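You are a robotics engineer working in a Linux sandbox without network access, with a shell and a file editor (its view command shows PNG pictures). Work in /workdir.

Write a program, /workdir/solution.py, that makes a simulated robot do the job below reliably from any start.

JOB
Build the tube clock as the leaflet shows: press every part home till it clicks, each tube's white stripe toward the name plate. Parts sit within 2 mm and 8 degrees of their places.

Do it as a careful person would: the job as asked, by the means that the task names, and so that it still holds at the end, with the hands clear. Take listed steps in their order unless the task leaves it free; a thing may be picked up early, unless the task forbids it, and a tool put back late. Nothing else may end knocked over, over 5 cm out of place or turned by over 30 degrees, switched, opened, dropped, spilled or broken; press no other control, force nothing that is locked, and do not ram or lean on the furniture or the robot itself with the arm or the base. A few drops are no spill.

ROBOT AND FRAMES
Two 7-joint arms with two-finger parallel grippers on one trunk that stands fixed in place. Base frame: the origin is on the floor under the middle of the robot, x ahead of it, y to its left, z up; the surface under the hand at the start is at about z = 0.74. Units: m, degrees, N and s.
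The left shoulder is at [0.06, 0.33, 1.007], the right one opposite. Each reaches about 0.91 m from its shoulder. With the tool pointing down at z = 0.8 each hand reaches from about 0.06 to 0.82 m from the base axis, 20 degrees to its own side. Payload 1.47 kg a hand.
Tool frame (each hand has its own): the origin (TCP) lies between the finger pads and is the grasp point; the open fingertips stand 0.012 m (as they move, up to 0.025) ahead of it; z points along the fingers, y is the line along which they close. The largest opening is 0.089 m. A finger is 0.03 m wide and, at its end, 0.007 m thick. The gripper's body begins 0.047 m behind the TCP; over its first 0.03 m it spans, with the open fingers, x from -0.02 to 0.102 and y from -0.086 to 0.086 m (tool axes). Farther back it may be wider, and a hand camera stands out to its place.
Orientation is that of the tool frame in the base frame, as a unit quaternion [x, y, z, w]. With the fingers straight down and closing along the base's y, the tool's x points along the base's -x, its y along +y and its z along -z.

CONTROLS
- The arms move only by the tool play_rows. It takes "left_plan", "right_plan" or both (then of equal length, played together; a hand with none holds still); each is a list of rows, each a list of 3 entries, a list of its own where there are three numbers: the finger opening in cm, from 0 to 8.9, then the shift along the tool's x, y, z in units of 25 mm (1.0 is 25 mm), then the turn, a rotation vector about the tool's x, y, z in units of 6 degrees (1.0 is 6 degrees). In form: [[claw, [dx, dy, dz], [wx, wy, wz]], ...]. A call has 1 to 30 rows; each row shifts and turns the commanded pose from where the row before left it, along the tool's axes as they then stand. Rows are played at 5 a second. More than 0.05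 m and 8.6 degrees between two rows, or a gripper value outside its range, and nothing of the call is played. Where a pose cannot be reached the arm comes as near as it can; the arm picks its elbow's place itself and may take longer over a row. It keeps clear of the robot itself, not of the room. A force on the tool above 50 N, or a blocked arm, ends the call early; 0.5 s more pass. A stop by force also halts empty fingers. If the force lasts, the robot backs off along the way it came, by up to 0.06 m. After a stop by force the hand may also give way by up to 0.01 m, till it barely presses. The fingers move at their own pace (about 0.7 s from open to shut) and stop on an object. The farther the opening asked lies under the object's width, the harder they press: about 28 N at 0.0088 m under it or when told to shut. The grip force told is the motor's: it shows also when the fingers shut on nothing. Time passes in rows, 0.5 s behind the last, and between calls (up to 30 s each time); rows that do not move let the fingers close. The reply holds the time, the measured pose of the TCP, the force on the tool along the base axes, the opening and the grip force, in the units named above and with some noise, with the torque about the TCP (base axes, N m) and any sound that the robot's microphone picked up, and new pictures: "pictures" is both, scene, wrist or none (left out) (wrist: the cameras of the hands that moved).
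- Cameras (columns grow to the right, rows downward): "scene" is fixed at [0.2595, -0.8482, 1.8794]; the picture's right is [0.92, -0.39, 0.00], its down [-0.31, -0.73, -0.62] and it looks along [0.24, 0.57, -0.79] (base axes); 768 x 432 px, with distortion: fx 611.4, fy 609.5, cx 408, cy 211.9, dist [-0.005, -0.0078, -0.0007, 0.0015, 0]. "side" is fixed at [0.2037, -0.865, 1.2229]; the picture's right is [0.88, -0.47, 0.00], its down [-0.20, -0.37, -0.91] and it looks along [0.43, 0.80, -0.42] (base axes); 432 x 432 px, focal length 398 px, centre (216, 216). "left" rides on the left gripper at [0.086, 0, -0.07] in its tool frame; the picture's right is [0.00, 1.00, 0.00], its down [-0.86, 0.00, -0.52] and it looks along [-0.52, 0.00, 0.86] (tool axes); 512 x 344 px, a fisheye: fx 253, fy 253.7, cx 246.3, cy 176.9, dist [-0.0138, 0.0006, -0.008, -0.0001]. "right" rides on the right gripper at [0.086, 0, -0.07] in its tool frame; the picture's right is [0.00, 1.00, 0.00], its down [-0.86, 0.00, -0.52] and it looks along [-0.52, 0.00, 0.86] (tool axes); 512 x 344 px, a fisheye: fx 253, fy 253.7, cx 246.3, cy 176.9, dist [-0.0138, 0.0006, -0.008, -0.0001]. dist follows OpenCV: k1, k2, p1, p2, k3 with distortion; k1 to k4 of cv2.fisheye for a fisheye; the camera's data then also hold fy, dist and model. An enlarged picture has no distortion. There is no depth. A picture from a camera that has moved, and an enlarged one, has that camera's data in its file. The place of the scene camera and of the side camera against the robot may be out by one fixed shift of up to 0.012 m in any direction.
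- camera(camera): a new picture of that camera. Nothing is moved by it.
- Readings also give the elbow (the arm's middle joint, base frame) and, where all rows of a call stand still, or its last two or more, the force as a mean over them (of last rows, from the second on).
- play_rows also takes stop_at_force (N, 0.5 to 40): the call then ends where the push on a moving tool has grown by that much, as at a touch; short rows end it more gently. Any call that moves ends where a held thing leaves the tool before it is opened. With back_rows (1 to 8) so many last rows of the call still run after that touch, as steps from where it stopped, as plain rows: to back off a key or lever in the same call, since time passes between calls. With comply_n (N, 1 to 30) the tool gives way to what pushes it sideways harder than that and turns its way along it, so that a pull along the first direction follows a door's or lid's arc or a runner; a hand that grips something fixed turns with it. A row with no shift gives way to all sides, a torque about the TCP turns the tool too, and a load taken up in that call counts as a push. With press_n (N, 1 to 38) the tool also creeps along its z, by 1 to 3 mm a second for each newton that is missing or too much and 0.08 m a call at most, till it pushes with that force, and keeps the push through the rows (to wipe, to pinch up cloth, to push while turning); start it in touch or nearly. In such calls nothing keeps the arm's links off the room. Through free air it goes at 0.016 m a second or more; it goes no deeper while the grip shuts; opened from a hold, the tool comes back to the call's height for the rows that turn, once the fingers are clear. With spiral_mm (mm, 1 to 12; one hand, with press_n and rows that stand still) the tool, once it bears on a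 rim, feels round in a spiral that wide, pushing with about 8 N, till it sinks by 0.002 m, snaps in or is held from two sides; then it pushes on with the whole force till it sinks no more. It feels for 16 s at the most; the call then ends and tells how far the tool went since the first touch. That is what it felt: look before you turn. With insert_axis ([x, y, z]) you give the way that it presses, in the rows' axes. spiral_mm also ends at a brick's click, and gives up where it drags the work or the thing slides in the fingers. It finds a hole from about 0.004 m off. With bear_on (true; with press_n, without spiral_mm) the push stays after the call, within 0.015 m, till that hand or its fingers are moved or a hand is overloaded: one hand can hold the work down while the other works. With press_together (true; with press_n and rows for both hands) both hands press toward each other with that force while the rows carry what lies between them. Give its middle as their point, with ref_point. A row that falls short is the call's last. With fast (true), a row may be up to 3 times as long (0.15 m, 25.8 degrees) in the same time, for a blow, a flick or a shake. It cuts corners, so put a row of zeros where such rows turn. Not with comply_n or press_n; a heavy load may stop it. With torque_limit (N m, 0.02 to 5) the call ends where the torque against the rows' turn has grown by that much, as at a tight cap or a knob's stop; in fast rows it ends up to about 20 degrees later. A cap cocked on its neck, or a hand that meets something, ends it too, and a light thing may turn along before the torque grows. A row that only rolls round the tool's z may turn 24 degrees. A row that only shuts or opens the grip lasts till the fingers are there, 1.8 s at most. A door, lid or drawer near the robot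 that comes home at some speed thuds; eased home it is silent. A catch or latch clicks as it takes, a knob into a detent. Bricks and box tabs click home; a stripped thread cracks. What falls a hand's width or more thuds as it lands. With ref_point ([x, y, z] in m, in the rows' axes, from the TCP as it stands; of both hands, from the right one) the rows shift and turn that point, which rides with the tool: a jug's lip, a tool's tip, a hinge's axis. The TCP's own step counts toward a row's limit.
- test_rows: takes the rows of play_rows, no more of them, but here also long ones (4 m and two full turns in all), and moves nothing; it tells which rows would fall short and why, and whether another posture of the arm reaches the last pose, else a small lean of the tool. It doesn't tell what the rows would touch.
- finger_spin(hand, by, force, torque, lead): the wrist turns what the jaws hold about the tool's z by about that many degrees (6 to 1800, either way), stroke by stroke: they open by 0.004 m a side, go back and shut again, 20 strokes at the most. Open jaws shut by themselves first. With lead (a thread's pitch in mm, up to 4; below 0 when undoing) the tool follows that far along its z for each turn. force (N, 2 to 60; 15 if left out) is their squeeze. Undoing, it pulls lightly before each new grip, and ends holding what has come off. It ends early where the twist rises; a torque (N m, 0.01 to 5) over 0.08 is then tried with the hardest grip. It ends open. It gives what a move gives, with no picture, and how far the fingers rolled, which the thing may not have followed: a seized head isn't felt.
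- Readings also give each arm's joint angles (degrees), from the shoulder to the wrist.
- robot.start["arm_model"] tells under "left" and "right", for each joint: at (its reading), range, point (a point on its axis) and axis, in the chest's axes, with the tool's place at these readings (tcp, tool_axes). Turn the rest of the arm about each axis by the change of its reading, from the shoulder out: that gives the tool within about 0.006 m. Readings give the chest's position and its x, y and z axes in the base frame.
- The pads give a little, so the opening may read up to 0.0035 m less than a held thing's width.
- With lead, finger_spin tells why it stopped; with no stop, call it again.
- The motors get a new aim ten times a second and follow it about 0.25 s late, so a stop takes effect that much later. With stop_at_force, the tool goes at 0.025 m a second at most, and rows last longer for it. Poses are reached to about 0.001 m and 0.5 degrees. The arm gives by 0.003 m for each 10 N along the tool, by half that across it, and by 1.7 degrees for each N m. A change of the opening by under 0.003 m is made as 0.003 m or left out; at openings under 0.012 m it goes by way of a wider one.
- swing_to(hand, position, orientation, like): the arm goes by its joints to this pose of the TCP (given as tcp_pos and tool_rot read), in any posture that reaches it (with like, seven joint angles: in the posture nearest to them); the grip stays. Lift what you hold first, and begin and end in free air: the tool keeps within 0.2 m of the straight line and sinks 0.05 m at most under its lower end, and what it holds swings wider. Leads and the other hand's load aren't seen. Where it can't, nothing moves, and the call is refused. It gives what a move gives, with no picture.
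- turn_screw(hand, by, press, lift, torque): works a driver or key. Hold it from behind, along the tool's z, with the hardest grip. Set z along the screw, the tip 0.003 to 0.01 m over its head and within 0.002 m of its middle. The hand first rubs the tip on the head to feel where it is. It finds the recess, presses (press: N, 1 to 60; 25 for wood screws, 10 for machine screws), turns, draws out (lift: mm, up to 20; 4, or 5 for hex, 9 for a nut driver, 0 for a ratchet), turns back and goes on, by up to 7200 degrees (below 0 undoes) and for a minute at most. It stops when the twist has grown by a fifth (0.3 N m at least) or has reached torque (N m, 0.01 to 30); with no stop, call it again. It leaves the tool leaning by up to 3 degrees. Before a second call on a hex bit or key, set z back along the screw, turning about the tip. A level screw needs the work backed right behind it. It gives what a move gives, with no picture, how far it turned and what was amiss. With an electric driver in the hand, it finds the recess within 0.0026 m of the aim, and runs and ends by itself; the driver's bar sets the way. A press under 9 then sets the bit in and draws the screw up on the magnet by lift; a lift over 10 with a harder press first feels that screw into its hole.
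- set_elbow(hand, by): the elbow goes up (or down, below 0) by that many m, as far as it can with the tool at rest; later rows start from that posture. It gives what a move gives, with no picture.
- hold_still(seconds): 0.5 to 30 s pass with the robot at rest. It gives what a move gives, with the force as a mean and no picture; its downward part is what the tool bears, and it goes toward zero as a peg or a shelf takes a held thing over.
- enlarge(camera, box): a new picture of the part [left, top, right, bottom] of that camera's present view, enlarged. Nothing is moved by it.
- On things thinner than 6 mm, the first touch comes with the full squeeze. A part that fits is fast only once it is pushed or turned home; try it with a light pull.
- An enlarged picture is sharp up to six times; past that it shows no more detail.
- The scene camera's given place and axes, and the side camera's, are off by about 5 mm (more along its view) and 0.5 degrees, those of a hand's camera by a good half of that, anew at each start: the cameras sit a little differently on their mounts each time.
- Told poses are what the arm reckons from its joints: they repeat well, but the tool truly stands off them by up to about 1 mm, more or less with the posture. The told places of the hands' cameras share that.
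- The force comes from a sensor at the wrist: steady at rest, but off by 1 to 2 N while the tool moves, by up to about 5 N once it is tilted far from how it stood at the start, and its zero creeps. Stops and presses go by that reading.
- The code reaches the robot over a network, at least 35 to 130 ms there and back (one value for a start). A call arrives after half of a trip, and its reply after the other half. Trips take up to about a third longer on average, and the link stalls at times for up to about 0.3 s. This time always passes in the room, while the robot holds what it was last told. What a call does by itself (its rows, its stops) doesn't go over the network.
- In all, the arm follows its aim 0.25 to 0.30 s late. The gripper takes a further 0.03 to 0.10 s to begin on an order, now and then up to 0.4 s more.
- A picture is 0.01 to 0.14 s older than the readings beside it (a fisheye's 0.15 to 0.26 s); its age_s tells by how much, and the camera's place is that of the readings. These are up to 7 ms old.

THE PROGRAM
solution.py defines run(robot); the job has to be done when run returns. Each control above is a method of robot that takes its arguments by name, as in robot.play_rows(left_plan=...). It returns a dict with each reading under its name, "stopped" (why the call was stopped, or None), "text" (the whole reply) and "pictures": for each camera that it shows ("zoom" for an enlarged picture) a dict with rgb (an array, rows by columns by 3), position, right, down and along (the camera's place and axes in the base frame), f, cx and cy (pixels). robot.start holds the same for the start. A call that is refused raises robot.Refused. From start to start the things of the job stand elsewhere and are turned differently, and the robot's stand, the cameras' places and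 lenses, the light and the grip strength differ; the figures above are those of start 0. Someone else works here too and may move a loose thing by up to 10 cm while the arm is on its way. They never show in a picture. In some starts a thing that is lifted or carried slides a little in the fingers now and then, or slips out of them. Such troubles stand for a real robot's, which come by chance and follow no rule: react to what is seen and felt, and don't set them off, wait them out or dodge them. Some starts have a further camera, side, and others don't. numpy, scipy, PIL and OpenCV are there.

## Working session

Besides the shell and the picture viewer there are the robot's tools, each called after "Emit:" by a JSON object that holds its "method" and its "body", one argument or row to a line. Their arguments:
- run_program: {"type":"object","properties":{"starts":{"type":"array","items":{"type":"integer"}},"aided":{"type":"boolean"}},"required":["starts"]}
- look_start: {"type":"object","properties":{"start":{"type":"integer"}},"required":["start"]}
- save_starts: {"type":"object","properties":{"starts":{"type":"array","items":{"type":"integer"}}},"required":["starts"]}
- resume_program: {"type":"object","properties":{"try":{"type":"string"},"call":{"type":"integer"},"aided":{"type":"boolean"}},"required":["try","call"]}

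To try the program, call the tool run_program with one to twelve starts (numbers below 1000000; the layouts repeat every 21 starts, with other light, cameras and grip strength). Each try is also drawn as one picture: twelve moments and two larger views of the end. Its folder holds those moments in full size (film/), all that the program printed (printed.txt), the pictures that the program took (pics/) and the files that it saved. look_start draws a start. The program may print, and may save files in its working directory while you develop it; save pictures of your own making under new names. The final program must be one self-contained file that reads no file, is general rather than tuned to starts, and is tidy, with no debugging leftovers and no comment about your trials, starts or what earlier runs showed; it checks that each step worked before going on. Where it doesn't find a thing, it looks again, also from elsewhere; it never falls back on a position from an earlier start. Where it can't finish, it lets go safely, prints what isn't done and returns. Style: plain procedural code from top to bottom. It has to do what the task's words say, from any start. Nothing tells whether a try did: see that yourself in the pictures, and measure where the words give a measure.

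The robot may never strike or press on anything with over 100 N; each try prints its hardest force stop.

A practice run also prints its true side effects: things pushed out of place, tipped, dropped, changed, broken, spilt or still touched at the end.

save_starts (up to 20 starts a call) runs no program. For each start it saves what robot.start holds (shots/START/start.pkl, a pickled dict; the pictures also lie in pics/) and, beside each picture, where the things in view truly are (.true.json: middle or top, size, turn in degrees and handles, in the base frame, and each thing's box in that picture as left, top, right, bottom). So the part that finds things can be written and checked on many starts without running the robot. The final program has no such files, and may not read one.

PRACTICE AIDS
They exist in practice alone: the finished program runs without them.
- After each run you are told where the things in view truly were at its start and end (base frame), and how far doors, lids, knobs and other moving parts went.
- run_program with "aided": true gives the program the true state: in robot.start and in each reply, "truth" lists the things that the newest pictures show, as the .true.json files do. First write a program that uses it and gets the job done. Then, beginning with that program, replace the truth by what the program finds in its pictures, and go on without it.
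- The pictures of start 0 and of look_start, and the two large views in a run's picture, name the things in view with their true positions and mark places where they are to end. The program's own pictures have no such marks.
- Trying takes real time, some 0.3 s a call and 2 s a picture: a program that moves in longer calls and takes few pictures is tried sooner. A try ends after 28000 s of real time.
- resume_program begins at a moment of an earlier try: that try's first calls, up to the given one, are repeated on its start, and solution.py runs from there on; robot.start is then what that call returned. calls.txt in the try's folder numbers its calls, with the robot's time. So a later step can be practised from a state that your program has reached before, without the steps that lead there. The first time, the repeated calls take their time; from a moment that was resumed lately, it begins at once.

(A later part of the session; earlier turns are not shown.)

```bash
cd /workdir; cat src/g_plan.py src/h_job.py
```

```text
# ---------------------------------------------------------------- planning grasps

IMPOSSIBLE = 1000
LIFT = 0.09
ALL_ROUND = range(0, 360, 15)
SYMMETRY = {"hood": (0, 180), "knob": ALL_ROUND, "lamp": ALL_ROUND}


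def grip(start, end, width, directions, floor=-99, lean=-1, cost=0):
    """A way to hold a part (mm): the line that the pads touch, the width, where the camera may face, how low the
    fingertips may go, the lean up to which it can be pressed home like that, and how little the grip is liked."""
    return {"line": np.linspace(start, end, 12) * MM, "width": width * MM, "directions": directions,
            "floor": floor * MM, "lean": lean, "cost": cost, "margin": (5 if start[2] == end[2] else 2) * MM}


def module_grips(kind, x, y, width, top):
    return [grip((x, y, 7.6), (x, y, top), width, (0, 180), 8.5, 0),
            grip((-6, 0, 6.8), (6, 0, 6.8), 23, (0, 180), cost=5),
            grip((0, -6, 6.8), (0, 6, 6.8), MODULES[kind][1], (90, 270), cost=5)]


GRIPS = {
    "timer": module_grips("timer", -2, 1.8, 18, 13.6), "logic": module_grips("logic", -7, 1.6, 17, 15.6),
    "buzzer": module_grips("buzzer", 0, 2, 16, 16.5), "power": module_grips("power", -6, 1.5, 17, 18),
    "hood": [grip((0, 0, 10), (0, 0, 26), 40, (0, 180), 10, 10)],
    "knob": [grip((0, 0, 0), (0, 0, 15), 22, ALL_ROUND, lean=20)],
    "lamp": [grip((0, 0, 9), (0, 0, 25), 11, ALL_ROUND, 9, 60), grip((0, 0, 7), (0, 0, 25), 11, ALL_ROUND, 1.5, 60, 5),
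             grip((0, 0, 26), (0, 0, 39), 8, ALL_ROUND, 26, 60, 25)],
    "tube": [grip((0, 0, 28), (0, 0, 54), 19, ALL_ROUND, 28, 20)],
}


def lay_pads(way, turn, pose):
    """The tool's pose in the part's frame that covers a grip's line best at a given turn, and the length covered."""
    tip = tip_reach(way["width"])
    across, deep = np.meshgrid(np.linspace(-12, 12, 9) * MM, np.arange(-8, 25, 0.5) * MM)
    origins = way["line"].mean(0) - place(turn, np.stack([across.ravel(), 0 * deep.ravel(), tip - deep.ravel()], 1))
    corners = origins[:, None] + place(turn, [[x, 0, z] for x in (-0.015, 0.015) for z in (tip, tip - 0.03)])
    clear = (corners[..., 2].min(1) > way["floor"]) & (place(pose, corners)[..., 2].min(1) > TABLE_Z + 1.5 * MM)
    line = (way["line"] - origins[:, None]) @ turn[:3, :3]
    inside = np.minimum(0.015 - np.abs(line[..., 0]), 0.015 - np.abs(line[..., 2] - tip + 0.015))
    cover = clear * np.clip(inside / way["margin"], 0, 1).mean(1) * np.linalg.norm(way["line"][-1] - way["line"][0])
    best = np.argmax(cover - 0.05 * np.abs(across.ravel()) - 0.001 * deep.ravel())
    return shift(*origins[best]) @ turn, cover[best]


def grasps(kind, pose, pressing):
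    """The ways to take a part where it rests, each as cost, tool pose in the part's frame and width."""
    found = []
    for way in GRIPS[kind]:
        for direction in way["directions"]:
            if abs((pose @ spin(Z, direction))[2, 1]) > 0.2:
                continue
            for lean in range(-180, 180, 5):
                turn = tool_down(direction, lean)
                slant = 180 - tilt_of(pose @ turn)
                if slant < 58 and not (pressing and abs(lean) > way["lean"]):
                    grasp, cover = lay_pads(way, turn, pose)
                    if cover > 2 * MM:
                        cost = way["cost"] + 0.3 * slant + 0.4 * abs(lean) * pressing + 0.06 / cover
                        found.append((cost, grasp, way["width"]))
    return sorted(found, key=lambda entry: entry[0])


@cache
def hand_points(gap):
    """Points all over the gripper, the closer together the nearer to the fingertips."""
    points = []
    for _, corners, _ in hand_solids(gap):
        low, high = corners.min(0), corners.max(0)
        step = 3 * MM if high[2] > -0.01 else 8 * MM
        grid = np.stack(np.meshgrid(*(np.linspace(a, b, int((b - a) / step) + 2) for a, b in zip(low, high))), -1)
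        points.append(grid[((grid == low) | (grid == high)).any(-1)])
    return np.concatenate(points)


def obstacles():
    """Maps of the heights to keep above, with wider and wider margins, each with the cost of not doing so."""
    heights = np.max([WORLD["fixed"], WORLD["loose"], footprint(assembly(), WORLD["plinth"], 0)], 0).astype(np.float32)
    return [(cost, widened(heights, margin) + TABLE_Z) for cost, margin in ((IMPOSSIBLE, 0), (25, 0.002), (10, 0.006), (4, 0.016))]


def effort(hand, tool, gap, maps):
    """The cost of a tool pose, from the arm's stretch and the room round the hand."""
    stretch = np.linalg.norm(place(tool, -0.22 * Z) - ARMS[hand]["points"][0])
    if not 0.27 < stretch < 0.725:
        return IMPOSSIBLE
    points = place(tool, hand_points(gap))
    cells = cell_of(points)
    crowding = sum(cost for cost, heights in maps if (heights[cells] > points[:, 2]).any())
    return crowding + 20 * abs(stretch - 0.5) + 300 * max(0, stretch - 0.68, 0.35 - stretch)


def outlook(tool):
    """The pose from which the camera sees, past the fingers, the place that a tool pose works on."""
    back = tool @ shift(-0.04, 0, -LIFT)
    return raised(back, max(0, tool[2, 3] + LIFT - back[2, 3]))


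def can_visit(hand, tool, maps):
    return (effort(hand, tool, 0.05, maps[:2]) < IMPOSSIBLE
            and all(joints_for(hand, pose) is not None for pose in (tool, overhead(hand, tool))))


def can_work(hand, tool, maps):
    return can_visit(hand, outlook(tool), maps) and all(joints_for(hand, raised(tool, up)) is not None for up in (0, LIFT))


def best_move(kind, pose, targets, pressing, maps):
    """The cheapest way to carry a part to one of the targets, which come with costs of their own, or None."""
    least, move = IMPOSSIBLE, None
    for cost, grasp, width in grasps(kind, pose, pressing) if targets else []:
        for hand in HANDS:
            taking = cost + effort(hand, pose @ grasp, width + 0.012, maps) if cost < least else IMPOSSIBLE
            if taking >= least:
                continue
            totals = np.array([taking + extra + effort(hand, target @ grasp, width + 0.006, maps) for extra, target in targets])
            if totals.min() >= least or not can_work(hand, pose @ grasp, maps):
                continue
            for k in totals.argsort()[:6]:
                if totals[k] < least and can_work(hand, targets[k][1] @ grasp, maps):
                    least = totals[k] - 1
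                    move = {"hand": hand, "kind": kind, "grasp": grasp, "width": width, "target": targets[k][1],
                            "pressing": pressing}
    return move


def free_spots(pose, seat, maps):
    """Roomy places on the table for a part to wait at, handy for the arm nearest to its seat, each with its cost."""
    room = CELL * cv2.distanceTransform((maps[0][1] <= np.float32(TABLE_Z)).astype(np.uint8), cv2.DIST_L2, 3)
    shoulder = min((arm["points"][0] for arm in ARMS.values()), key=lambda point: np.linalg.norm(point - seat[:3, 3]))
    stretch = np.linalg.norm((GRID - shoulder)[..., :2], axis=-1)
    cost = (500 * np.maximum(0, 0.08 - room) + 400 * np.maximum(0, np.abs(stretch - 0.5) - 0.1)
            + 20 * np.linalg.norm(GRID - pose[:3, 3], axis=-1))
    cost[(room < 0.03) | (GRID[..., 0] < 0.4) | ~WORK_AREA] = IMPOSSIBLE
    spots = []
    while len(spots) < 5 and cost.min() < IMPOSSIBLE:
        spots.append((cost.min(), GRID[np.unravel_index(cost.argmin(), cost.shape)]))
        cost[np.linalg.norm(GRID - spots[-1][1], axis=-1) < 0.12] = IMPOSSIBLE
    return spots


def plan_move(kind, pose, seat, ready):
    """The next move for a part: to its seat if it is ready and that can be done, else to a better place on the table."""
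    maps = obstacles()
    seats = [(0, seat @ spin(Z, yaw)) for yaw in SYMMETRY.get(kind, (0,))] if ready else []
    spots, tilt = free_spots(pose, seat, maps), tilt_of(pose)

    def waiting(tip):
        return [(cost, resting(SHAPES[kind], spin(Z, yaw) @ tip, spot)) for cost, spot in spots for yaw in range(0, 360, 30)]

    lying = shift(*-pose[:3, 3]) @ pose
    for targets, pressing in (seats, True), (waiting(np.eye(4)), False):
        move = best_move(kind, pose, targets, pressing, maps)
        if not move and tilt > 70:
            onward = (entry for entry in waiting(lying) if best_move(kind, entry[1], targets, pressing, maps))
            move = best_move(kind, pose, list(islice(onward, 6)), False, maps)
        if move:
            return move
    raise Setback(f"there is no way to take the {kind}")


# ---------------------------------------------------------------- handling parts

STEPS = ([(kind, shift(x * MM, 0.027, 0.0236)) for kind, (x, _, _) in MODULES.items()]
         + [("hood", shift(0, 0.027, 0.0236))] + [("knob", shift(x * MM, 0.027, 0.03)) for x in KNOB_XS]
         + [("lamp", shift(x * MM, -0.026, 0.0245)) for x in LAMP_XS]
         + [("tube", shift(x * MM, -0.026, 0.024)) for x in TUBE_XS])
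# The score of a close-up above which it shows the part.
SURE = 0.3


def measure(pictures, kind, pose):
    """A part's exact pose from close-ups, and the share of its outline that agrees."""
    leaning = 10 < tilt_of(pose) < 80 and len(pictures) > 1
    turning = 0 if kind in ROUND and tilt_of(pose) < 5 else 4
    slack = np.r_[np.abs(pose[:3, :3].T @ np.diag([3, 3, 3 * leaning])).sum(1), turning * np.abs(pose[2, :3])]
    return fit_pose(pictures, SHAPES[kind], pose, slack + leaning * np.array([0, 0, 0, 5, 5, 0]), 2.5)[:2]


def examine(robot, kind, pose):
    """Look at a part from near by, and from more sides if it has fallen or hides its stripe.

    Gives its pose, or None if it is not there, and whether all is known to seat it."""
    solids, maps, pictures, sides = SHAPES[kind], obstacles(), [], []
    spot = middle_of(solids, pose)
    hand = min(HANDS, key=lambda hand: np.linalg.norm(spot - ARMS[hand]["points"][0]))
    outward = heading(spot - ARMS[hand]["points"][0])
    first = heading(-pose[:3, 1]) if kind == "tube" else outward
    looks = [(first + turn, 0) for turn in (0, 120, -120, 30, -30, 150, -150, 90, -90, 60, -60, 180)]
    for side, lean in looks + [(outward, 30), (outward, 50)]:
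        tool = shift(*spot[:2], TABLE_Z + 0.01) @ tool_down(side, lean) @ shift(0.045, 0, -0.12)
        if lean and pictures or any(abs(wrap(side - other)) < 80 for other in sides) or not can_visit(hand, tool, maps):
            continue
        travel(robot, hand, tool)
        if ARMS[hand]["opening"] < 0.04:
            set_opening(robot, hand, 0.05)
        sides.append(side)
        pictures.append(close_up(robot, hand, corners_of(solids, pose), 0.025))
        score, pose = match([weigh_colours(picture, 2) for picture in pictures], solids, ways_to_rest(kind, spot), 0.015)
        if score < SURE:
            return None, False
        pose, _ = measure(pictures, kind, pose)
        if kind == "tube" and tilt_of(pose) < 5:
            stripe = stripe_heading(pictures[-1], measure(pictures[-1:], kind, pose)[0])
            if stripe is not None:
                return shift(*pose[:3, 3]) @ spin(Z, stripe + 90), True
        elif tilt_of(pose) < 5 or len(pictures) > 1:
            break
    return pose if pictures else None, kind != "tube"


def find_part(robot, kind):
    """Go through the likeliest finds of a kind until one proves right."""
    finds = WORLD["finds"][kind]
    while finds:
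        _, guess = finds.pop(0)
        pose, ready = examine(robot, kind, guess)
        if pose is not None:
            forget_part(kind, guess)
            forget_part(kind, pose)
            return pose, ready
        if len(finds) < 3:
            break
    raise Setback(f"no {kind} is where it was seen")


def pick(robot, move, pose):
    """Take a part and lift it."""
    hand, kind, grasp, width = (move[key] for key in ("hand", "kind", "grasp", "width"))
    arm = ARMS[hand]
    travel(robot, hand, outlook(pose @ grasp))
    set_opening(robot, hand, width + 0.012)
    picture = close_up(robot, hand, corners_of(SHAPES[kind], pose))
    score, rough = match([weigh_colours(picture, 2)], SHAPES[kind], [pose], 0.004)
    if score < SURE:
        raise Setback(f"the {kind} has moved")
    pose, _ = measure([picture], kind, shift(*middle_of(SHAPES[kind], rough) - middle_of(SHAPES[kind], pose)) @ pose)
    goal = pose @ grasp
    move_straight(robot, hand, raised(goal, LIFT))
    move_straight(robot, hand, raised(goal, 0.04))
    move_straight(robot, hand, goal, 0.01, stop_at_force=4)
    if arm["tool"][2, 3] > goal[2, 3] + 2.5 * MM:
        raise Setback(f"the fingers met something at the {kind}")
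    set_opening(robot, hand, 0)
    if abs(arm["gap"] - width + 0.5 * MM) > 3 * MM:
        raise Setback(f"the fingers did not get the {kind}")
    x, _, z = (inverse(arm["tool"]) @ goal)[:3, 3]
    arm["load"] = dict(move, held=shift(x, 0, z) @ inverse(grasp), origin=pose)
    if 10 < tilt_of(pose) < 70:
        move_straight(robot, hand, shift(*0.025 * pose[:3, 2]) @ arm["aim"], 0.005)
    move_straight(robot, hand, raised(arm["aim"], goal[2, 3] + LIFT - arm["aim"][2, 3]), 0.02)


def release(robot, hand):
    """Open the fingers a little and draw them up."""
    arm = ARMS[hand]
    arm["load"] = None
    if arm["opening"] == 0:
        set_opening(robot, hand, arm["gap"] + 0.007)
    move_straight(robot, hand, raised(arm["aim"], LIFT), 0.02)


def set_down(robot, hand, target):
    """Put the part in the hand on the table."""
    arm = ARMS[hand]
    held = arm["load"]["held"]
    goal = target @ inverse(held)
    travel(robot, hand, raised(goal, LIFT))
    move_straight(robot, hand, raised(goal, 0.015))
    move_straight(robot, hand, raised(goal, -0.003), 0.002, stop_at_force=3)
    release(robot, hand)


def locate_plinth(robot, hand, seat):
    """Measure the plinth afresh around a seat, past the part in the hand."""
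    arm, plinth = ARMS[hand], WORLD["plinth"]
    picture = close_up(robot, hand, place(plinth @ seat, [[x, y, 0] for x in (-0.06, 0.06) for y in (-0.06, 0.06)]), 0)
    solids = assembly() + untraced(SHAPES[arm["load"]["kind"]], inverse(plinth) @ arm["tool"] @ arm["load"]["held"])
    plinth, share, _ = fit_pose([picture], solids, plinth, [2, 2, 0, 0, 0, 1], 3)
    if share < 0.3:
        raise Setback("the plinth is not where it was")
    WORLD["plinth"] = plinth


def check_hold(robot, hand):
    arm = ARMS[hand]
    load = arm["load"]
    pose = arm["tool"] @ load["held"]
    picture = close_up(robot, hand, corners_of(SHAPES[load["kind"]], pose), 0.015)


def wiggle(tool, centre, radius, yaw):
    """Poses that lead a held part round a small level circle while they rock it about its upright axis."""
    angles = np.arange(1, 13) * np.pi / 4
    return [shift(reach * np.cos(angle), reach * np.sin(angle)) @ turned_about(centre, yaw * np.sin(angle * 4 / 3)) @ tool
            for angle, reach in zip(angles, radius * np.r_[0.6, np.ones(9), 0.6, 0])]


def push_in(robot, hand, home):
    """Push the held part into its seat, feeling for it if need be, and harder only once it sinks. Tells if it clicked."""
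    arm = ARMS[hand]
    held, kind = arm["load"]["held"], arm["load"]["kind"]
    down = {"insert_axis": (-arm["tool"][2, :3]).tolist()} if tilt_of(arm["tool"]) < 177 else {}

    def height():
        return (arm["tool"] @ held)[2, 3] - home[2, 3]

    def push(force, poses=None, **options):
        return play(robot, hand, poses or [arm["aim"]] * 6, press_n=force, **down, **options).get("heard") == "snap"

    clicked = push(8, comply_n=2, bear_on=True)
    if not clicked and height() > 2.5 * MM and kind != "hood":
        clicked = push(16, spiral_mm=3.5)
    if not clicked and height() > 2.5 * MM:
        clicked = push(10, wiggle(arm["aim"], home[:3, 3], 1.3 * MM, {"tube": 6}.get(kind, 0.6)), bear_on=True)
    for force in 14, 20, 26, 32:
        if not clicked and height() < (5.3 - force / 10) * MM:
            clicked = push(force, comply_n=2, bear_on=True)
    push(2, [arm["aim"]] * 8, comply_n=1)
    return clicked


def press_home(robot, hand, target):
    """Bring the part in the hand to its seat and press it in till it clicks."""
    arm = ARMS[hand]
    load, seat = arm["load"], inverse(WORLD["plinth"]) @ target
    travel(robot, hand, outlook(shift(*0.02 * WORLD["plinth"][:3, 1]) @ target @ inverse(load["held"])))
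    locate_plinth(robot, hand, seat)
    home = WORLD["plinth"] @ seat
    move_straight(robot, hand, raised(home @ inverse(load["held"]), LIFT))
    for along in 0, 1.3 * MM, -1.3 * MM:
        goal = shift(*along * WORLD["plinth"][:3, 0]) @ home @ inverse(load["held"])
        move_straight(robot, hand, raised(goal, 0.03))
        check_hold(robot, hand)
        move_straight(robot, hand, raised(goal, 0.015 if load["kind"] == "knob" else 0.01), 0.005, stop_at_force=5)
        if push_in(robot, hand, home):
            return release(robot, hand)
        move_straight(robot, hand, raised(arm["aim"], 0.015), 0.005)
    move_straight(robot, hand, raised(arm["aim"], LIFT - 0.02))
    raise Setback(f"the {load['kind']} did not click in")


def install(robot, kind, seat):
    """Find a part, move it on till it can be taken properly, and seat it."""
    pose, ready = find_part(robot, kind)
    for _ in range(5):
        move = plan_move(kind, pose, WORLD["plinth"] @ seat, ready)
        pick(robot, move, pose)
        if move["pressing"]:
            press_home(robot, move["hand"], move["target"])
            return WORLD["seated"].append((kind, seat))
        set_down(robot, move["hand"], move["target"])
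        pose, ready = examine(robot, kind, move["target"])
        if pose is None:
            break
    raise Setback(f"the {kind} did not come within reach")


def clear_hands(robot):
    """Put back what a hand still holds, and draw the hands up."""
    for hand, arm in ARMS.items():
        if arm["load"] and arm["gap"] > 4 * MM:
            arm["load"]["width"] = arm["gap"]
            move_straight(robot, hand, raised(arm["aim"], max(0, TABLE_Z + 0.13 - arm["aim"][2, 3])), 0.02)
            set_down(robot, hand, arm["load"]["origin"])
        elif arm["aim"][2, 3] < TABLE_Z + 0.11:
            release(robot, hand)
        arm["load"] = None


def run(robot):
    learn_arms(robot.start)
    steps = list(STEPS)
    for _ in range(12):
        try:
            clear_hands(robot)
            survey(robot, [kind for kind, _ in steps])
            while steps:
                install(robot, *steps[0])
                steps.pop(0)
            break
        except (Setback, robot.Refused) as trouble:
            print("Setback:", trouble)
    clear_hands(robot)
    for hand in HANDS:
        park(robot, hand)
    print("Not done: " + ", ".join(kind for kind, _ in steps) if steps else "The clock is built.")
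```

```bash
cd /workdir; for f in log skip state x1 hold h2 h1 embed; do echo "=== $f"; cat dev/$f.py | cut -c1-220 | head -80; done; ls dev; ls runs; df -h /workdir | tail -1; nproc
```

```text
=== log


import pickle, time as _time
np.set_printoptions(precision=2,suppress=True,linewidth=200)
_S={'n':0,'t':0,'f':None,'step':''}
def LOG(*a):
    if _S['f'] is None: _S['f']=open('log.txt','w')
    print('%6.1f'%_S['t'],*a,file=_S['f'],flush=True)
def six(T): return np.r_[T[:3,3]*1000,turn_vector(T)]
def _wrap(name):
    def deco(g):
        f=globals()[name]
        globals()[name]=lambda *a,**k: g(f,*a,**k)
    return deco
@_wrap('take_readings')
def _(f,r):
    _S['t']=r.get('time',_S['t']); return f(r)
def _keep(z,tag,**kw):
    _S['n']+=1; pickle.dump(dict({k:v for k,v in z.items() if k not in('layers','cells','evidence')},**kw),open('%03d_%s.pkl'%(_S['n'],tag),'wb'))
@_wrap('close_up')
def _(f,robot,hand,*a,**k):
    import sys
    who=sys._getframe(2).f_code.co_name
    z=f(robot,hand,*a,**k); A=ARMS[hand]
    _keep(z,who[:6]+'_'+_S['step'],tool=A['tool'],gap=A['gap'],load=A['load'],plinth=WORLD['plinth'],seated=list(WORLD['seated'])); return z
@_wrap('wide_view')
def _(f,robot,hand):
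    z=f(robot,hand); _keep(z,'wide'); return z
@_wrap('search')
def _(f,pics,kind,*a):
    _S['quiet']=1; r=f(pics,kind,*a); _S['quiet']=0
    LOG(' search',kind,' '.join('%.2f(%.3f,%.3f%s)'%(s,*middle_of(SHAPES[kind],p)[:2],' t%.0f'%tilt_of(p) if tilt_of(p)>5 else '') for s,p in r)); return r
@_wrap('match')
def _(f,*a):
    r=f(*a)
    if not _S.get('quiet'): LOG('  match %.2f #%d'%(r[0],_S['n']),r[1][:3,3]*1000,'yaw %.0f tilt %.0f'%(heading(r[1][:3,0]),tilt_of(r[1])))
    return r
@_wrap('fit_pose')
def _(f,pics,solids,pose,*a):
    r=f(pics,solids,pose,*a); LOG('  fit %.2f #%d'%(r[1],_S['n']),six(inverse(pose)@r[0]),six(r[2]) if len(a)>2 else ''); return r
@_wrap('stripe_heading')
def _(f,*a):
    r=f(*a); LOG('  stripe',r); return r
@_wrap('plan_move')
def _(f,kind,pose,*a):
    t=_time.process_time(); m=f(kind,pose,*a)
    LOG(' PLAN',kind,m['hand'],'slant %.0f w%.0f'%(180-tilt_of(pose@m['grasp']),m['width']*1000),'press' if m['pressing'] else 'relay %s'%m['target'][:2,3],'grasp',six(m['grasp'])[:3],'%.1fs'%(_time.process_time()-t)); r
@_wrap('install')
def _(f,robot,kind,seat):
    _S['step']=kind; LOG('=====',kind,seat[0,3])
    try: return f(robot,kind,seat)
    except Exception as e:
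        LOG('!!!!!',repr(e)); k=(kind,round(seat[0,3],3)); _S[k]=_S.get(k,0)+1
        if _S.get('skip') and _S[k]>=3: LOG('SKIP',k); clear_hands(robot); return
        raise
@_wrap('push_in')
def _(f,robot,hand,home):
    _S['home']=home; _S['line']=''
    try: r=f(robot,hand,home)
    finally: _S['home']=None; LOG('  PUSH',_S['step'],hand[0],_S['line'])
    return r
@_wrap('play')
def _(f,robot,hand,poses,**o):
    r=f(robot,hand,poses,**o); A=ARMS[hand]
    if _S.get('home') is not None and A['load']:
        e=(inverse(WORLD['plinth'])@A['tool']@A['load']['held']-inverse(WORLD['plinth'])@_S['home'])[:3,3]*1000
        _S['line']+=' %s%s:%.1f(%.1f,%.1f)%s%s'%('s' if 'spiral_mm' in o else 'w' if 'comply_n' not in o else '',o.get('press_n'),e[2],e[0],e[1],r.get('heard') or '',' STOP '+r['stopped'].split('): ')[-1][:28] if r['stop
    elif r['stopped'] or r.get('heard'): LOG('  stop',str(r['stopped'])[:75],r.get('heard'),'z %.4f gap %.4f'%(A['tool'][2,3],A['gap']),r[hand+'_ft_force'])
    return r
@_wrap('pick')
def _(f,robot,m,pose):
    f(robot,m,pose); A=ARMS[m['hand']]; LOG('  picked gap %.1f'%(A['gap']*1000),six(A['load']['held']@m['grasp'])[:3])
=== skip


_S['skip']=1
@_wrap('set_opening')
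def _(f,robot,hand,o):
    import sys
    r=f(robot,hand,o)
    if o==0: _S['shut']=hand
    return r
@_wrap('move_straight')
def _(f,robot,hand,*a,**k):
    A=ARMS[hand]
    if _S.get('shut')==hand and A['load']:
        _S['shut']=None; grip(robot,hand)
    return f(robot,hand,*a,**k)
def grip(robot,hand):
    A=ARMS[hand]; close_up(robot,hand,corners_of(SHAPES[A['load']['kind']],A['tool']@A['load']['held']),0.015)
=== state


import base64,zlib,pickle
_a,_w=pickle.loads(zlib.decompress(base64.b64decode(b'eJzt1ntUVNe9wHEew8P4qFfRKPVZjUWMiqLEGMOeioboRBPhWl2NlAwww4wZZybMcAWMiqkoxGk0crTVtBWjJpJEK974qOFyqBHfGpWgBiUXDW1C0UCMiYmPcM/MmWHdq0BZXXd19Y/v5485s8/Zj9/+7bP3TK5m3dkgP4
ARMS.update(_a); WORLD.update(_w); HAND='left'
=== x1


def run(robot):
    take_readings(robot.start); hand=HAND; arm=ARMS[hand]; arm['aim']=arm['tool']; _S['step']='x'
    load=arm['load']; held=load['held']
    def snap(t):
        close_up(robot,hand,corners_of(SHAPES[load['kind']],arm['tool']@held),0.005); LOG(t,_S['n'],arm['gap'],arm['joints'])
    snap('grip')
    for k in range(3):
        move_straight(robot,hand,raised(arm['aim'],0.03),0.02); snap('lift')
    robot.hold_still(seconds=4); snap('still')
    move_straight(robot,hand,overhead(hand,arm['aim'])); snap('over')
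    goal=outlook(load['target']@inverse(held)); back=arm['aim']
    for k in range(2):
        swing(robot,hand,overhead(hand,goal)); snap('swung')
        swing(robot,hand,back); snap('back')
    move_straight(robot,hand,arm['aim']@spin(Z,60)); snap('roll')
    move_straight(robot,hand,arm['aim']@spin(Z,-60)); snap('roll back')
=== hold
def fit_hold(picture, tool, load):
    kind, grasp = load["kind"], load["grasp"]
    # frame at the grip, upright, x toward the camera
    pivot = shift(*place(grasp, [0, 0, tip_reach(load["width"]) - 0.006])) @ spin(Z, heading(grasp[:3, 0]))
    solids = [(colour, place(inverse(pivot), corners), traced) for colour, corners, traced in SHAPES[kind]]
    slack = [2, 0.4, 3, 0.2, 5, 8 if kind in ("timer", "buzzer") else 0.3]
    start = tool @ load["held"] @ pivot
    fits = [fit_pose([picture], solids, start @ shift(z=-down * MM) @ spin(Y, pitch), slack, 3)[:2] for down, pitch in ((0, 0), (4, 0), (2, 6), (2, -6))]
    pose, share = max(fits, key=lambda fit: fit[1] + 0.1 * (fit is fits[0]))
    return inverse(tool) @ pose @ inverse(pivot), share
=== h2
exec(open('/workdir/dev/off.py').read())
for f in ('d_find','e_motion','f_world','g_plan','h_job'): exec(open(f'/workdir/src/{f}.py').read())
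def six(T): return np.r_[T[:3,3]*1000,turn_vector(T)]
def lay(z): z['layers']=cv2.split(cv2.GaussianBlur(z['rgb'].astype(np.float32),(0,0),0.8)); return z
exec(open('/workdir/dev/hold.py').read())
ims=[]; kind=sys.argv[1]; which=sys.argv[2]
for d in sorted(glob.glob(sys.argv[3] if len(sys.argv)>3 else 'runs/020_start*')):
  fs=sorted(glob.glob(d+'/*_%s.pkl'%kind)); log=open(d+'/log.txt').read().split('\n'); pushes=[l for l in log if 'PUSH '+kind in l]; k=-1
  for i,f in enumerate(fs):
    if 'check' not in f: continue
    k+=1
    if 'locate' not in fs[i-1]: continue
    out=''
    for g in (fs[i-2],f):
        z=lay(L(g)); P=z['tool']@z['load']['held']; t=time.time()
        held,s=fit_hold(z,z['tool'],z['load']); p=z['tool']@held
        D=inverse(P)@p; R=z['load']['grasp'][:3,:3]; R=spin(Z,heading(R[:,0]))[:3,:3]
        out+=' | %.2f x%5.1f y%4.1f z%5.1f p%5.1f t%5.1f'%(s,*(D[:3,3]@R*1000),*(turn_vector(D)@R)[1:])
        if ('grip' in g)==(which=='grip'):
            im=z['rgb'].astype(float); im=np.clip((im/np.percentile(im,99))**0.6*255,0,255).astype(np.uint8)[...,::-1].copy()
            for _,V,tr in SHAPES[kind]:
                if tr:
                    h=cv2.convexHull(project(z,place(p,V)).astype(np.float32)); cv2.polylines(im,[np.round(h*16).astype(np.int32)],True,(0,0,255),1,cv2.LINE_AA,4)
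            c=project(z,corners_of(SHAPES[kind],P)); m=(c.min(0)+c.max(0))/2; h=min(256,np.ptp(c,axis=0).max()*0.6); m=m.clip(h,512-h)
            im=cv2.resize(im[int(m[1]-h):int(m[1]+h),int(m[0]-h):int(m[0]+h)],(300,300),interpolation=cv2.INTER_CUBIC); cv2.putText(im,g[14:].split('_')[0],(3,14),0,0.5,(0,255,255),1); ims.append(im)
    w=pushes[k].split() if k<len(pushes) else []
    print('%-7s'%f[14:].split('_')[0],out,w[4:5],w[-1:] if 'snap' in ' '.join(w) else 'FAIL')
sheet(ims[:24],6,'a')
=== h1
exec(open('/workdir/dev/off.py').read())
for f in ('d_find','e_motion','f_world'): exec(open(f'/workdir/src/{f}.py').read())
def six(T): return np.r_[T[:3,3]*1000,turn_vector(T)]
def lay(z): z['layers']=cv2.split(cv2.GaussianBlur(z['rgb'].astype(np.float32),(0,0),0.8)); return z
ims=[]
for g in sys.argv[3:]:
  for f in sorted(glob.glob(g)):
    z=L(f); k=z['load']['kind']; P=z['tool']@z['load']['held']
    im=z['rgb'].astype(float); im=np.clip((im/np.percentile(im,99))**0.6*255,0,255).astype(np.uint8)[...,::-1].copy()
    for _,V,tr in SHAPES[k]:
        if tr:
            h=cv2.convexHull(project(z,place(P,V)).astype(np.float32)); cv2.polylines(im,[np.round(h*16).astype(np.int32)],True,(0,255,0),1,cv2.LINE_AA,4)
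    S=int(sys.argv[2]); im=cv2.resize(im,(S,S),interpolation=cv2.INTER_AREA); cv2.putText(im,f[9:-4],(3,14),0,0.5,(0,0,255),1); ims.append(im)
sheet(ims,int(sys.argv[1]),'a')
=== embed
# usage: embed.py run_dir picture_number -> dev/state.py restoring ARMS/WORLD as at that close-up
import base64,zlib
exec(open('/workdir/dev/off.py').read())
for f in ('d_find','e_motion'): exec(open(f'/workdir/src/{f}.py').read())
d,n=sys.argv[1],int(sys.argv[2]); z=L(glob.glob(d+'/%03d_*'%n)[0])
learn_arms(L('shots/%s/start.pkl'%d.split('start')[1]))
hand=z['load']['hand']; A=ARMS[hand]; A['fix']=inverse(z['tool']@A['mount'])@z['mount']; A['load']=z['load']; A['opening']=0.0; A['aim']=z['tool']
for h,a in ARMS.items(): a['lens']=dict(a['lens'],rgb=np.zeros((344,512,1),np.uint8)); a['parked']=h!=hand
blob=base64.b64encode(zlib.compress(pickle.dumps((ARMS,dict(plinth=z["plinth"],seated=z["seated"],measured=True)))))
open('dev/state.py','w').write('\n\nimport base64,zlib,pickle\n_a,_w=pickle.loads(zlib.decompress(base64.b64decode(%r)))\nARMS.update(_a); WORLD.update(_w); HAND=%r\n'%(blob,hand))
a1.py
build.sh
c1.py
col.pkl
col.py
e0.pkl
embed.py
exp1.py
exp2.py
exp3.py
exp4.py
exp5.py
exp6.py
fits.pkl
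h1.py
h2.py
hold.py
kin.py
lib0.py
log.py
meas.py
mont.py
mounts.pkl
o1.py
o2.py
o3.py
o4.py
off.py
p1.py
p2p.py
pairs.pkl
s1.py
s2.py
s3.py
skip.py
sq.py
state.py
t1.py
t2.py
t3.py
t4.py
t5.py
t6.py
t7.py
t8.py
t9.py
v.py
x1.py
002_start0
003_start0
004_start0
005_start15
005_start18
006_start15
006_start18
006_start39
007_start0
008_start0
009_start0
010_start22
010_start27
010_start31
010_start33
010_start34
010_start35
010_start36
010_start39
010_start40
011_start0
011_start11
011_start3
011_start8
012_start3
012_start5
012_start6
012_start8
013_start5
014_start5
014_start6
014_start8
015_start11
015_start3
015_start6
015_start8
016_start6
017_start0
017_start11
017_start3
017_start6
018_start6
019_start6
020_start1
020_start10
020_start12
020_start13
020_start15
020_start18
020_start2
020_start4
020_start7
020_start9
021_start1
/dev/vda        252G  6.2G   76G   8% /
2
```

View /workdir/start0/pics/000_scene.png

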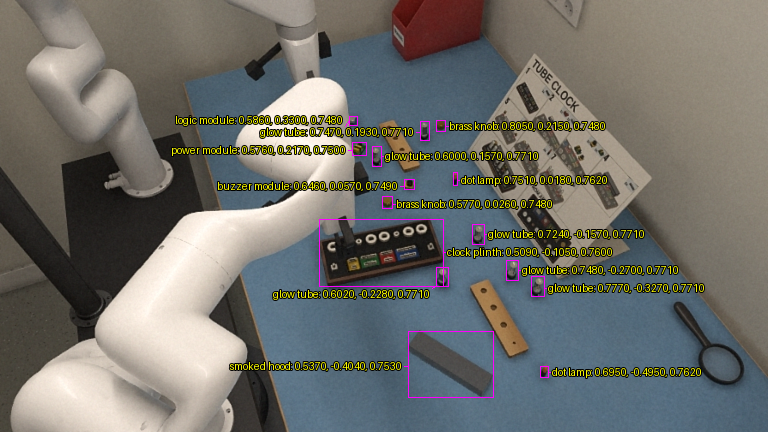

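```bash
cd /workdir; grep -n "slipped" runs/0*/log.txt | head -20; for s in 1 7 13; do echo "--- $s"; n=$(grep -n "slipped" runs/020_start$s/log.txt | head -1 | cut -d: -f1); sed -n "$((n-12)),$((n+1))p" runs/020_start$s/log.txt | cut -c1-170; done; ls runs/020_start1 | grep -v pkl; head -c 1500 runs/020_start1/calls.txt
```

```text
runs/020_start1/log.txt:154: 888.2 !!!!! Setback('the knob slipped')
runs/020_start7/log.txt:125: 729.5 !!!!! Setback('the knob slipped')
--- 1
 822.7   fit 0.90 #90 [-0.13  0.77  0.   -0.   -0.   -0.22] 
 831.1   picked gap 40.0 [0.75 0.   0.41]
 840.2 !!!!! Setback('the right arm was held up: it fell short')
 840.2 SKIP ('hood', np.float64(0.0))
 853.7   stop stopped in row 7 (right hand): the force on the tool changed by as much as  None z 0.7828 gap 0.0400 [0.2, -0.5, -0.2]
 856.6 ===== knob -0.108
 863.6   match 1.51 #92 [ 556.33 -100.    740.  ] yaw 0 tilt 0
 863.6   fit 0.72 #92 [ 0.6  -0.28 -0.    0.    0.    0.  ] 
 863.6  PLAN knob left slant 0 w22 press grasp [-0.    0.   27.38] 0.4s
 877.0   match 1.53 #93 [ 556.93 -100.28  740.  ] yaw 0 tilt 0
 877.0   fit 0.97 #93 [-0.41 -0.39 -0.    0.   -0.    0.  ] 
 885.4   picked gap 21.6 [ 0.01  0.   -0.08]
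 888.2 !!!!! Setback('the knob slipped')
 923.3  search plinth 0.79(0.590,0.072) 0.54(0.589,0.071)
--- 7
 663.5  PLAN knob left slant 20 w22 press grasp [ 4.31 -0.   30.75] 0.4s
 673.7   match 1.65 #70 [791.51 125.13 740.  ] yaw 11 tilt 0
 673.7   fit 0.75 #70 [ 0.15 -0.31 -0.    0.    0.    0.  ] 
 682.4   picked gap 22.1 [-0.14 -0.    0.1 ]
 691.0   fit 1.00 #72 [-0.27 -0.17  0.   -0.    0.   -0.21] 
 703.6   PUSH knob l  8:1.0(0.7,-0.3) 14:0.9(0.7,-0.2) 20:-2.0(0.9,-0.1)snap 2:-2.2(0.7,0.6)
 706.5 ===== knob 0.108
 713.5   match 1.45 #74 [762.83  44.   740.  ] yaw -4 tilt 0
 713.5   fit 0.81 #74 [-0.87  0.94  0.   -0.   -0.   -0.  ] 
 713.5  PLAN knob left slant 20 w22 press grasp [ 4.16 -1.11 30.75] 0.4s
 720.6   match 1.67 #75 [762.03  45.   740.  ] yaw -4 tilt 0
 720.6   fit 1.00 #75 [ 0.04 -0.21 -0.    0.    0.    0.  ] 
 729.5 !!!!! Setback('the knob slipped')
 764.0  search plinth 0.69(0.458,-0.013) -0.90(0.842,-0.145)
--- 13
calls.txt
film
film.png
log.txt
pics
printed.txt
solution.py
1 1.0 s play_rows
2 4.7 s swing_to
3 9.5 s swing_to
4 10.6 s hold_still
5 10.7 s camera
6 13.5 s swing_to
7 14.6 s hold_still
8 14.7 s camera
9 16.7 s swing_to
10 17.8 s hold_still
11 17.8 s camera
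12 20.3 s swing_to
13 21.4 s hold_still
14 21.5 s camera
15 22.5 s play_rows
16 24.9 s swing_to
17 26.7 s swing_to
18 27.8 s hold_still
19 27.9 s camera
20 29.9 s swing_to
21 31.0 s hold_still
22 31.1 s camera
23 33.0 s swing_to
24 34.1 s hold_still
25 34.2 s camera
26 35.9 s swing_to
27 37.0 s hold_still
28 37.1 s camera
29 41.5 s swing_to
30 43.1 s play_rows
31 44.1 s hold_still
32 44.2 s enlarge
33 45.1 s play_rows
34 48.9 s swing_to
35 50.1 s play_rows
36 51.2 s hold_still
37 51.3 s enlarge
38 52.7 s play_rows
39 55.9 s swing_to
40 56.9 s play_rows
41 58.0 s hold_still
42 58.1 s enlarge
43 59.5 s play_rows
44 62.6 s swing_to
45 66.5 s swing_to
46 68.1 s play_rows
47 69.2 s hold_still
48 69.2 s enlarge
49 70.1 s play_rows
50 73.9 s swing_to
51 75.1 s play_rows
52 76.2 s hold_still
53 76.3 s enlarge
54 77.7 s play_rows
55 80.8 s swing_to
56 81.9 s play_rows
57 83.0 s hold_still
58 83.0 s enlarge
59 99.7 s play_rows
60 101.1 s swing_to
61 102.3 s play_rows
62 103.4 s hold_still
63 103.5 s enlarge
64 105.2 s play_rows
65 108.6 s swing_to
66 109.8 s play_rows
67 111.2 s play_rows
68 112.3 s hold_still
69 112.4 s enlarge
70 113.5 s play_rows
71 114.5 s play_rows
72 116.7 s play_rows
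73 118.2 s play_rows
74 119.2 s hold_still
75 119.3 s enlarge
76 121.0 s play_rows
77 122.3 s play_rowsed: invalid option -- '1'
Usage: sed [OPTION]... {script-only-if-no-other-script} [input-file]...

  -n, --quiet, --silent
                 suppress automatic printing of pattern space
      --debug
                 annotate program execution
  -e script, --expression=script
                 add the script to the commands to be executed
  -f script-file, --file=script-file
                 add the contents of script-file to the commands to be executed
  --follow-symlinks
                 follow symlinks when processing in place
  -i[SUFFIX], --in-place[=SUFFIX]
                 edit files in place (makes backup if SUFFIX supplied)
  -l N, --line-length=N
                 specify the desired line-wrap length for the 'l' command
  --posix
                 disable all GNU extensions.
  -E, -r, --regexp-extended
                 use extended regular expressions in the script
                 (for portability use POSIX -E).
  -s, --separate
                 consider files as separate rather than as a single,
                 continuous long stream.
      --sandbox
                 operate in sandbox mode (disable e/r/w commands).
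  -u, --unbuffered
                 load minimal amounts of data from the input files and flush
                 the output buffers more often
  -z, --null-data
                 separate lines by NUL characters
      --help     display this help and exit
      --version  output version information and exit

If no -e, --expression, -f, or --file option is given, then the first
non-option argument is taken as the sed script to interpret.  All
remaining arguments are names of input files; if no input files are
specified, then the standard input is read.

GNU sed home page: <https://www.gnu.org/software/sed/>.
General help using GNU software: <https://www.gnu.org/gethelp/>.
```

```bash
cd /workdir; awk '$2>878 && $2<892' runs/020_start1/calls.txt; echo; awk '$2>720 && $2<733' runs/020_start7/calls.txt; echo; grep -n "=====\|!!!!!\|PUSH\|stop" runs/020_start13/log.txt | cut -c1-200 | head -70
```

```text
553 878.2 s play_rows
554 879.2 s play_rows
555 881.4 s play_rows
556 882.6 s play_rows
557 883.7 s hold_still
558 883.8 s enlarge
559 885.4 s play_rows
560 886.8 s play_rows
561 888.2 s swing_to
562 889.8 s play_rows

452 720.6 s hold_still
453 720.8 s enlarge
454 721.9 s play_rows
455 722.9 s play_rows
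456 725.1 s play_rows
457 726.6 s play_rows
458 727.7 s hold_still
459 727.8 s enlarge
460 729.5 s play_rows
461 731.2 s play_rows

20:  74.6 ===== timer -0.01
28: 132.5   PUSH timer l  8:5.3(1.0,0.3) s16:-0.5(0.5,0.2)snap STOP it sank and bears again, or  2:-0.5(0.5,0.2)
29: 135.9 ===== logic -0.054
37: 183.7   PUSH logic l  8:4.9(1.4,0.0) s16:5.4(0.2,0.0) STOP it sank and bears again, or  w10:4.3(0.6,0.1) 2:5.4(-0.4,0.1)
38: 204.7   PUSH logic l  8:5.0(1.1,0.1) s16:-0.2(0.3,0.1)snap STOP it sank and bears again, or  2:-0.2(0.3,0.1)
39: 207.5 ===== buzzer 0.066
47: 264.0   PUSH buzzer l  8:7.1(1.5,-0.0) s16:0.5(3.3,-4.6) STOP it sank and bears again, or  14:0.5(3.5,-4.4) 20:0.4(3.6,-4.4) 26:0.4(3.7,-4.4) 32:-0.7(3.9,-4.5) 2:-0.7(-3.7,-7.4)
48: 286.1   PUSH buzzer l  8:5.8(2.3,0.9) s16:-0.9(-1.1,-4.3) STOP it sank and bears again, or  14:-1.0(0.9,-4.3) 20:-1.0(1.0,-4.3) 26:-1.0(1.0,-4.3) 32:-1.0(1.2,-4.2) 2:-1.0(-5.9,-6.9)
49: 315.2   PUSH buzzer l  8:5.0(-0.5,0.6) s16:-0.8(0.4,6.0) STOP it sank and bears again, or  14:-0.8(0.7,6.1) 20:-0.9(0.8,6.0) 26:-0.9(0.9,6.1) 32:-0.9(0.9,6.2) 2:-0.4(-5.7,5.4)
50: 317.6 !!!!! Setback('the buzzer did not click in')
51: 327.6   stop stopped in row 10 (left hand): the force on the tool changed by as much as  None z 0.7728 gap 0.0155 [-0.1, 0.1, 0.2]
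59: 364.9 ===== buzzer 0.066
67: 431.2   PUSH buzzer l  8:5.5(1.2,-0.1) s16:0.0(0.7,-0.3)snap STOP it sank and bears again, or  2:0.0(0.7,-0.3)
68: 434.0 ===== power 0.03
76: 487.8   PUSH power l  8:6.3(1.0,0.2) s16:0.0(-0.3,0.2)snap STOP it sank and bears again, or  2:0.0(-0.2,0.2)
77: 490.9 ===== hood 0.0
83: 513.6 !!!!! Setback('the fingers did not get the hood')
89: 551.8 ===== hood 0.0
97: 596.2   stop stopped in row 5 (right hand): the force on the tool changed by as much as  None z 0.8148 gap 0.0400 [-0.3, -0.4, -0.1]
98: 603.2   PUSH hood r  8:12.0(1.5,-0.6) w10:11.4(1.0,0.0) 2:11.8(1.1,-0.6)
99: 608.3   stop stopped in row 5 (right hand): the force on the tool changed by as much as  None z 0.8148 gap 0.0400 [0.0, -0.1, -0.8]
100: 615.3   PUSH hood r  8:11.5(1.3,-0.3) w10:11.5(1.3,-0.2) 2:11.6(1.4,-1.1)
101: 620.2   stop stopped in row 5 (right hand): the force on the tool changed by as much as  None z 0.8147 gap 0.0400 [-0.5, -0.8, -0.5]
102: 627.2   PUSH hood r  8:15.3(-1.1,-0.2) w10:14.0(-1.2,0.5) 2:14.2(-0.8,-0.1)
103: 629.7 !!!!! Setback('the hood did not click in')
109: 670.5 ===== hood 0.0
115: 697.6 !!!!! Setback('the fingers did not get the hood')
117: 700.5 ===== knob -0.108
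125: 748.5   PUSH knob l  8:6.2(-0.1,-0.3) s16:-0.6(-0.3,-2.8)snap STOP it sank and bears again, or  2:-0.6(-0.3,-2.7)
126: 751.3 ===== knob 0.108
134: 815.1   PUSH knob r  8:5.0(0.2,-0.2) s16:-0.2(0.7,-2.7) 14:-0.3(0.7,-2.6) 20:-3.6(0.8,-2.6)snap 2:-3.6(0.8,-2.6)
135: 817.9 ===== lamp -0.043000000000000003
143: 872.2   PUSH lamp l  8:0.5(-0.1,-0.0) 14:0.4(-0.0,0.1) 20:-0.5(-0.1,0.0)snap 2:-0.6(-0.0,0.1)
144: 875.0 ===== lamp 0.043000000000000003
149: 892.9 !!!!! Setback('the lamp has moved')
153: 927.1 ===== lamp 0.043000000000000003
159: 953.5 !!!!! Setback('the fingers did not get the lamp')
163: 991.0 ===== lamp 0.043000000000000003
168:1012.0 !!!!! Setback('the lamp has moved')
170:1012.0 ===== tube -0.101
180:1058.2   PUSH tube l  8:1.2(0.7,0.2) 14:1.1(0.9,0.1) 20:0.1(0.7,0.2)snap 2:0.1(0.8,0.1)
181:1061.0 ===== tube -0.07100000000000001
199:1139.2   PUSH tube l  8:5.2(0.5,0.4) s16:1.2(0.8,-2.2) 14:0.8(1.3,-2.1) 20:0.1(0.7,-2.4)snap 2:0.1(0.8,-2.3)
200:1142.9 ===== tube -0.015
218:1214.8   PUSH tube l  8:2.6(-0.1,0.3) s16:1.4(0.2,0.4) 14:0.2(-0.2,0.1)snap 2:0.2(-0.4,-0.0)
219:1217.7 ===== tube 0.015
236:1272.1   stop stopped in row 10 (right hand): the force on the tool changed by as much as None z 0.7931 gap 0.0183 [-0.1, -0.1, -0.3]
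253:1327.5   stop stopped in row 10 (left hand): the force on the tool changed by as much as  None z 0.7940 gap 0.0183 [0.0, 0.2, 1.0]
271:1405.2   PUSH tube l  8:3.0(-0.2,-0.7) s16:1.1(-0.1,-1.2) 14:1.0(0.1,-1.2) 20:-0.1(0.2,-1.0)snap 2:-0.1(0.1,-1.1)
272:1408.4 ===== tube 0.07100000000000001
282:1465.0   PUSH tube l  8:4.9(0.2,-0.4) s16:4.7(-2.1,-3.3) w10:4.6(-2.0,-3.2) 2:4.8(-2.3,-3.2)
283:1493.9   PUSH tube l  8:7.1(0.4,1.8) s16:4.4(-4.6,-4.4) w10:4.4(-4.1,-4.3) 2:4.7(-4.3,-3.6)
284:1516.2   PUSH tube l  8:7.1(-1.0,0.9) s16:6.7(-2.5,-8.8) w10:7.0(-4.2,-8.9) 2:7.2(-6.2,-9.0)
285:1518.8 !!!!! Setback('the tube did not click in')
286:1527.1   stop stopped in row 10 (left hand): the force on the tool changed by as much as  None z 0.7928 gap 0.0180 [0.3, 0.5, 1.2]
289:1563.0 ===== tube 0.07100000000000001
299:1597.3 !!!!! Setback('the plinth is not where it was')
300:1606.8   stop stopped in row 10 (left hand): the force on the tool changed by as much as  None z 0.7935 gap 0.0183 [-0.3, 0.2, 1.5]
303:1642.5 ===== tube 0.07100000000000001
313:1679.7 !!!!! Setback('the plinth is not where it was')
315:1690.1   stop stopped in row 10 (left hand): the force on the tool changed by as much as  None z 0.7936 gap 0.0180 [-0.2, 0.0, 1.2]
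316:1692.9 ===== tube 0.101
326:1726.2 !!!!! Setback('the plinth is not where it was')
327:1735.8   stop stopped in row 10 (right hand): the force on the tool changed by as much as None z 0.7976 gap 0.0180 [-0.6, -0.1, -0.4]
330:1774.5 ===== tube 0.101
340:1810.1 !!!!! Setback('the plinth is not where it was')
341:1818.4   stop stopped in row 10 (left hand): the force on the tool changed by as much as  None z 0.7929 gap 0.0183 [-0.1, -0.2, 1.2]
344:1854.1 ===== tube 0.101
354:1888.8 !!!!! Setback('the plinth is not where it was')
356:1897.3   stop stopped in row 10 (left hand): the force on the tool changed by as much as  None z 0.7921 gap 0.0180 [-0.1, 0.0, 1.0]
```

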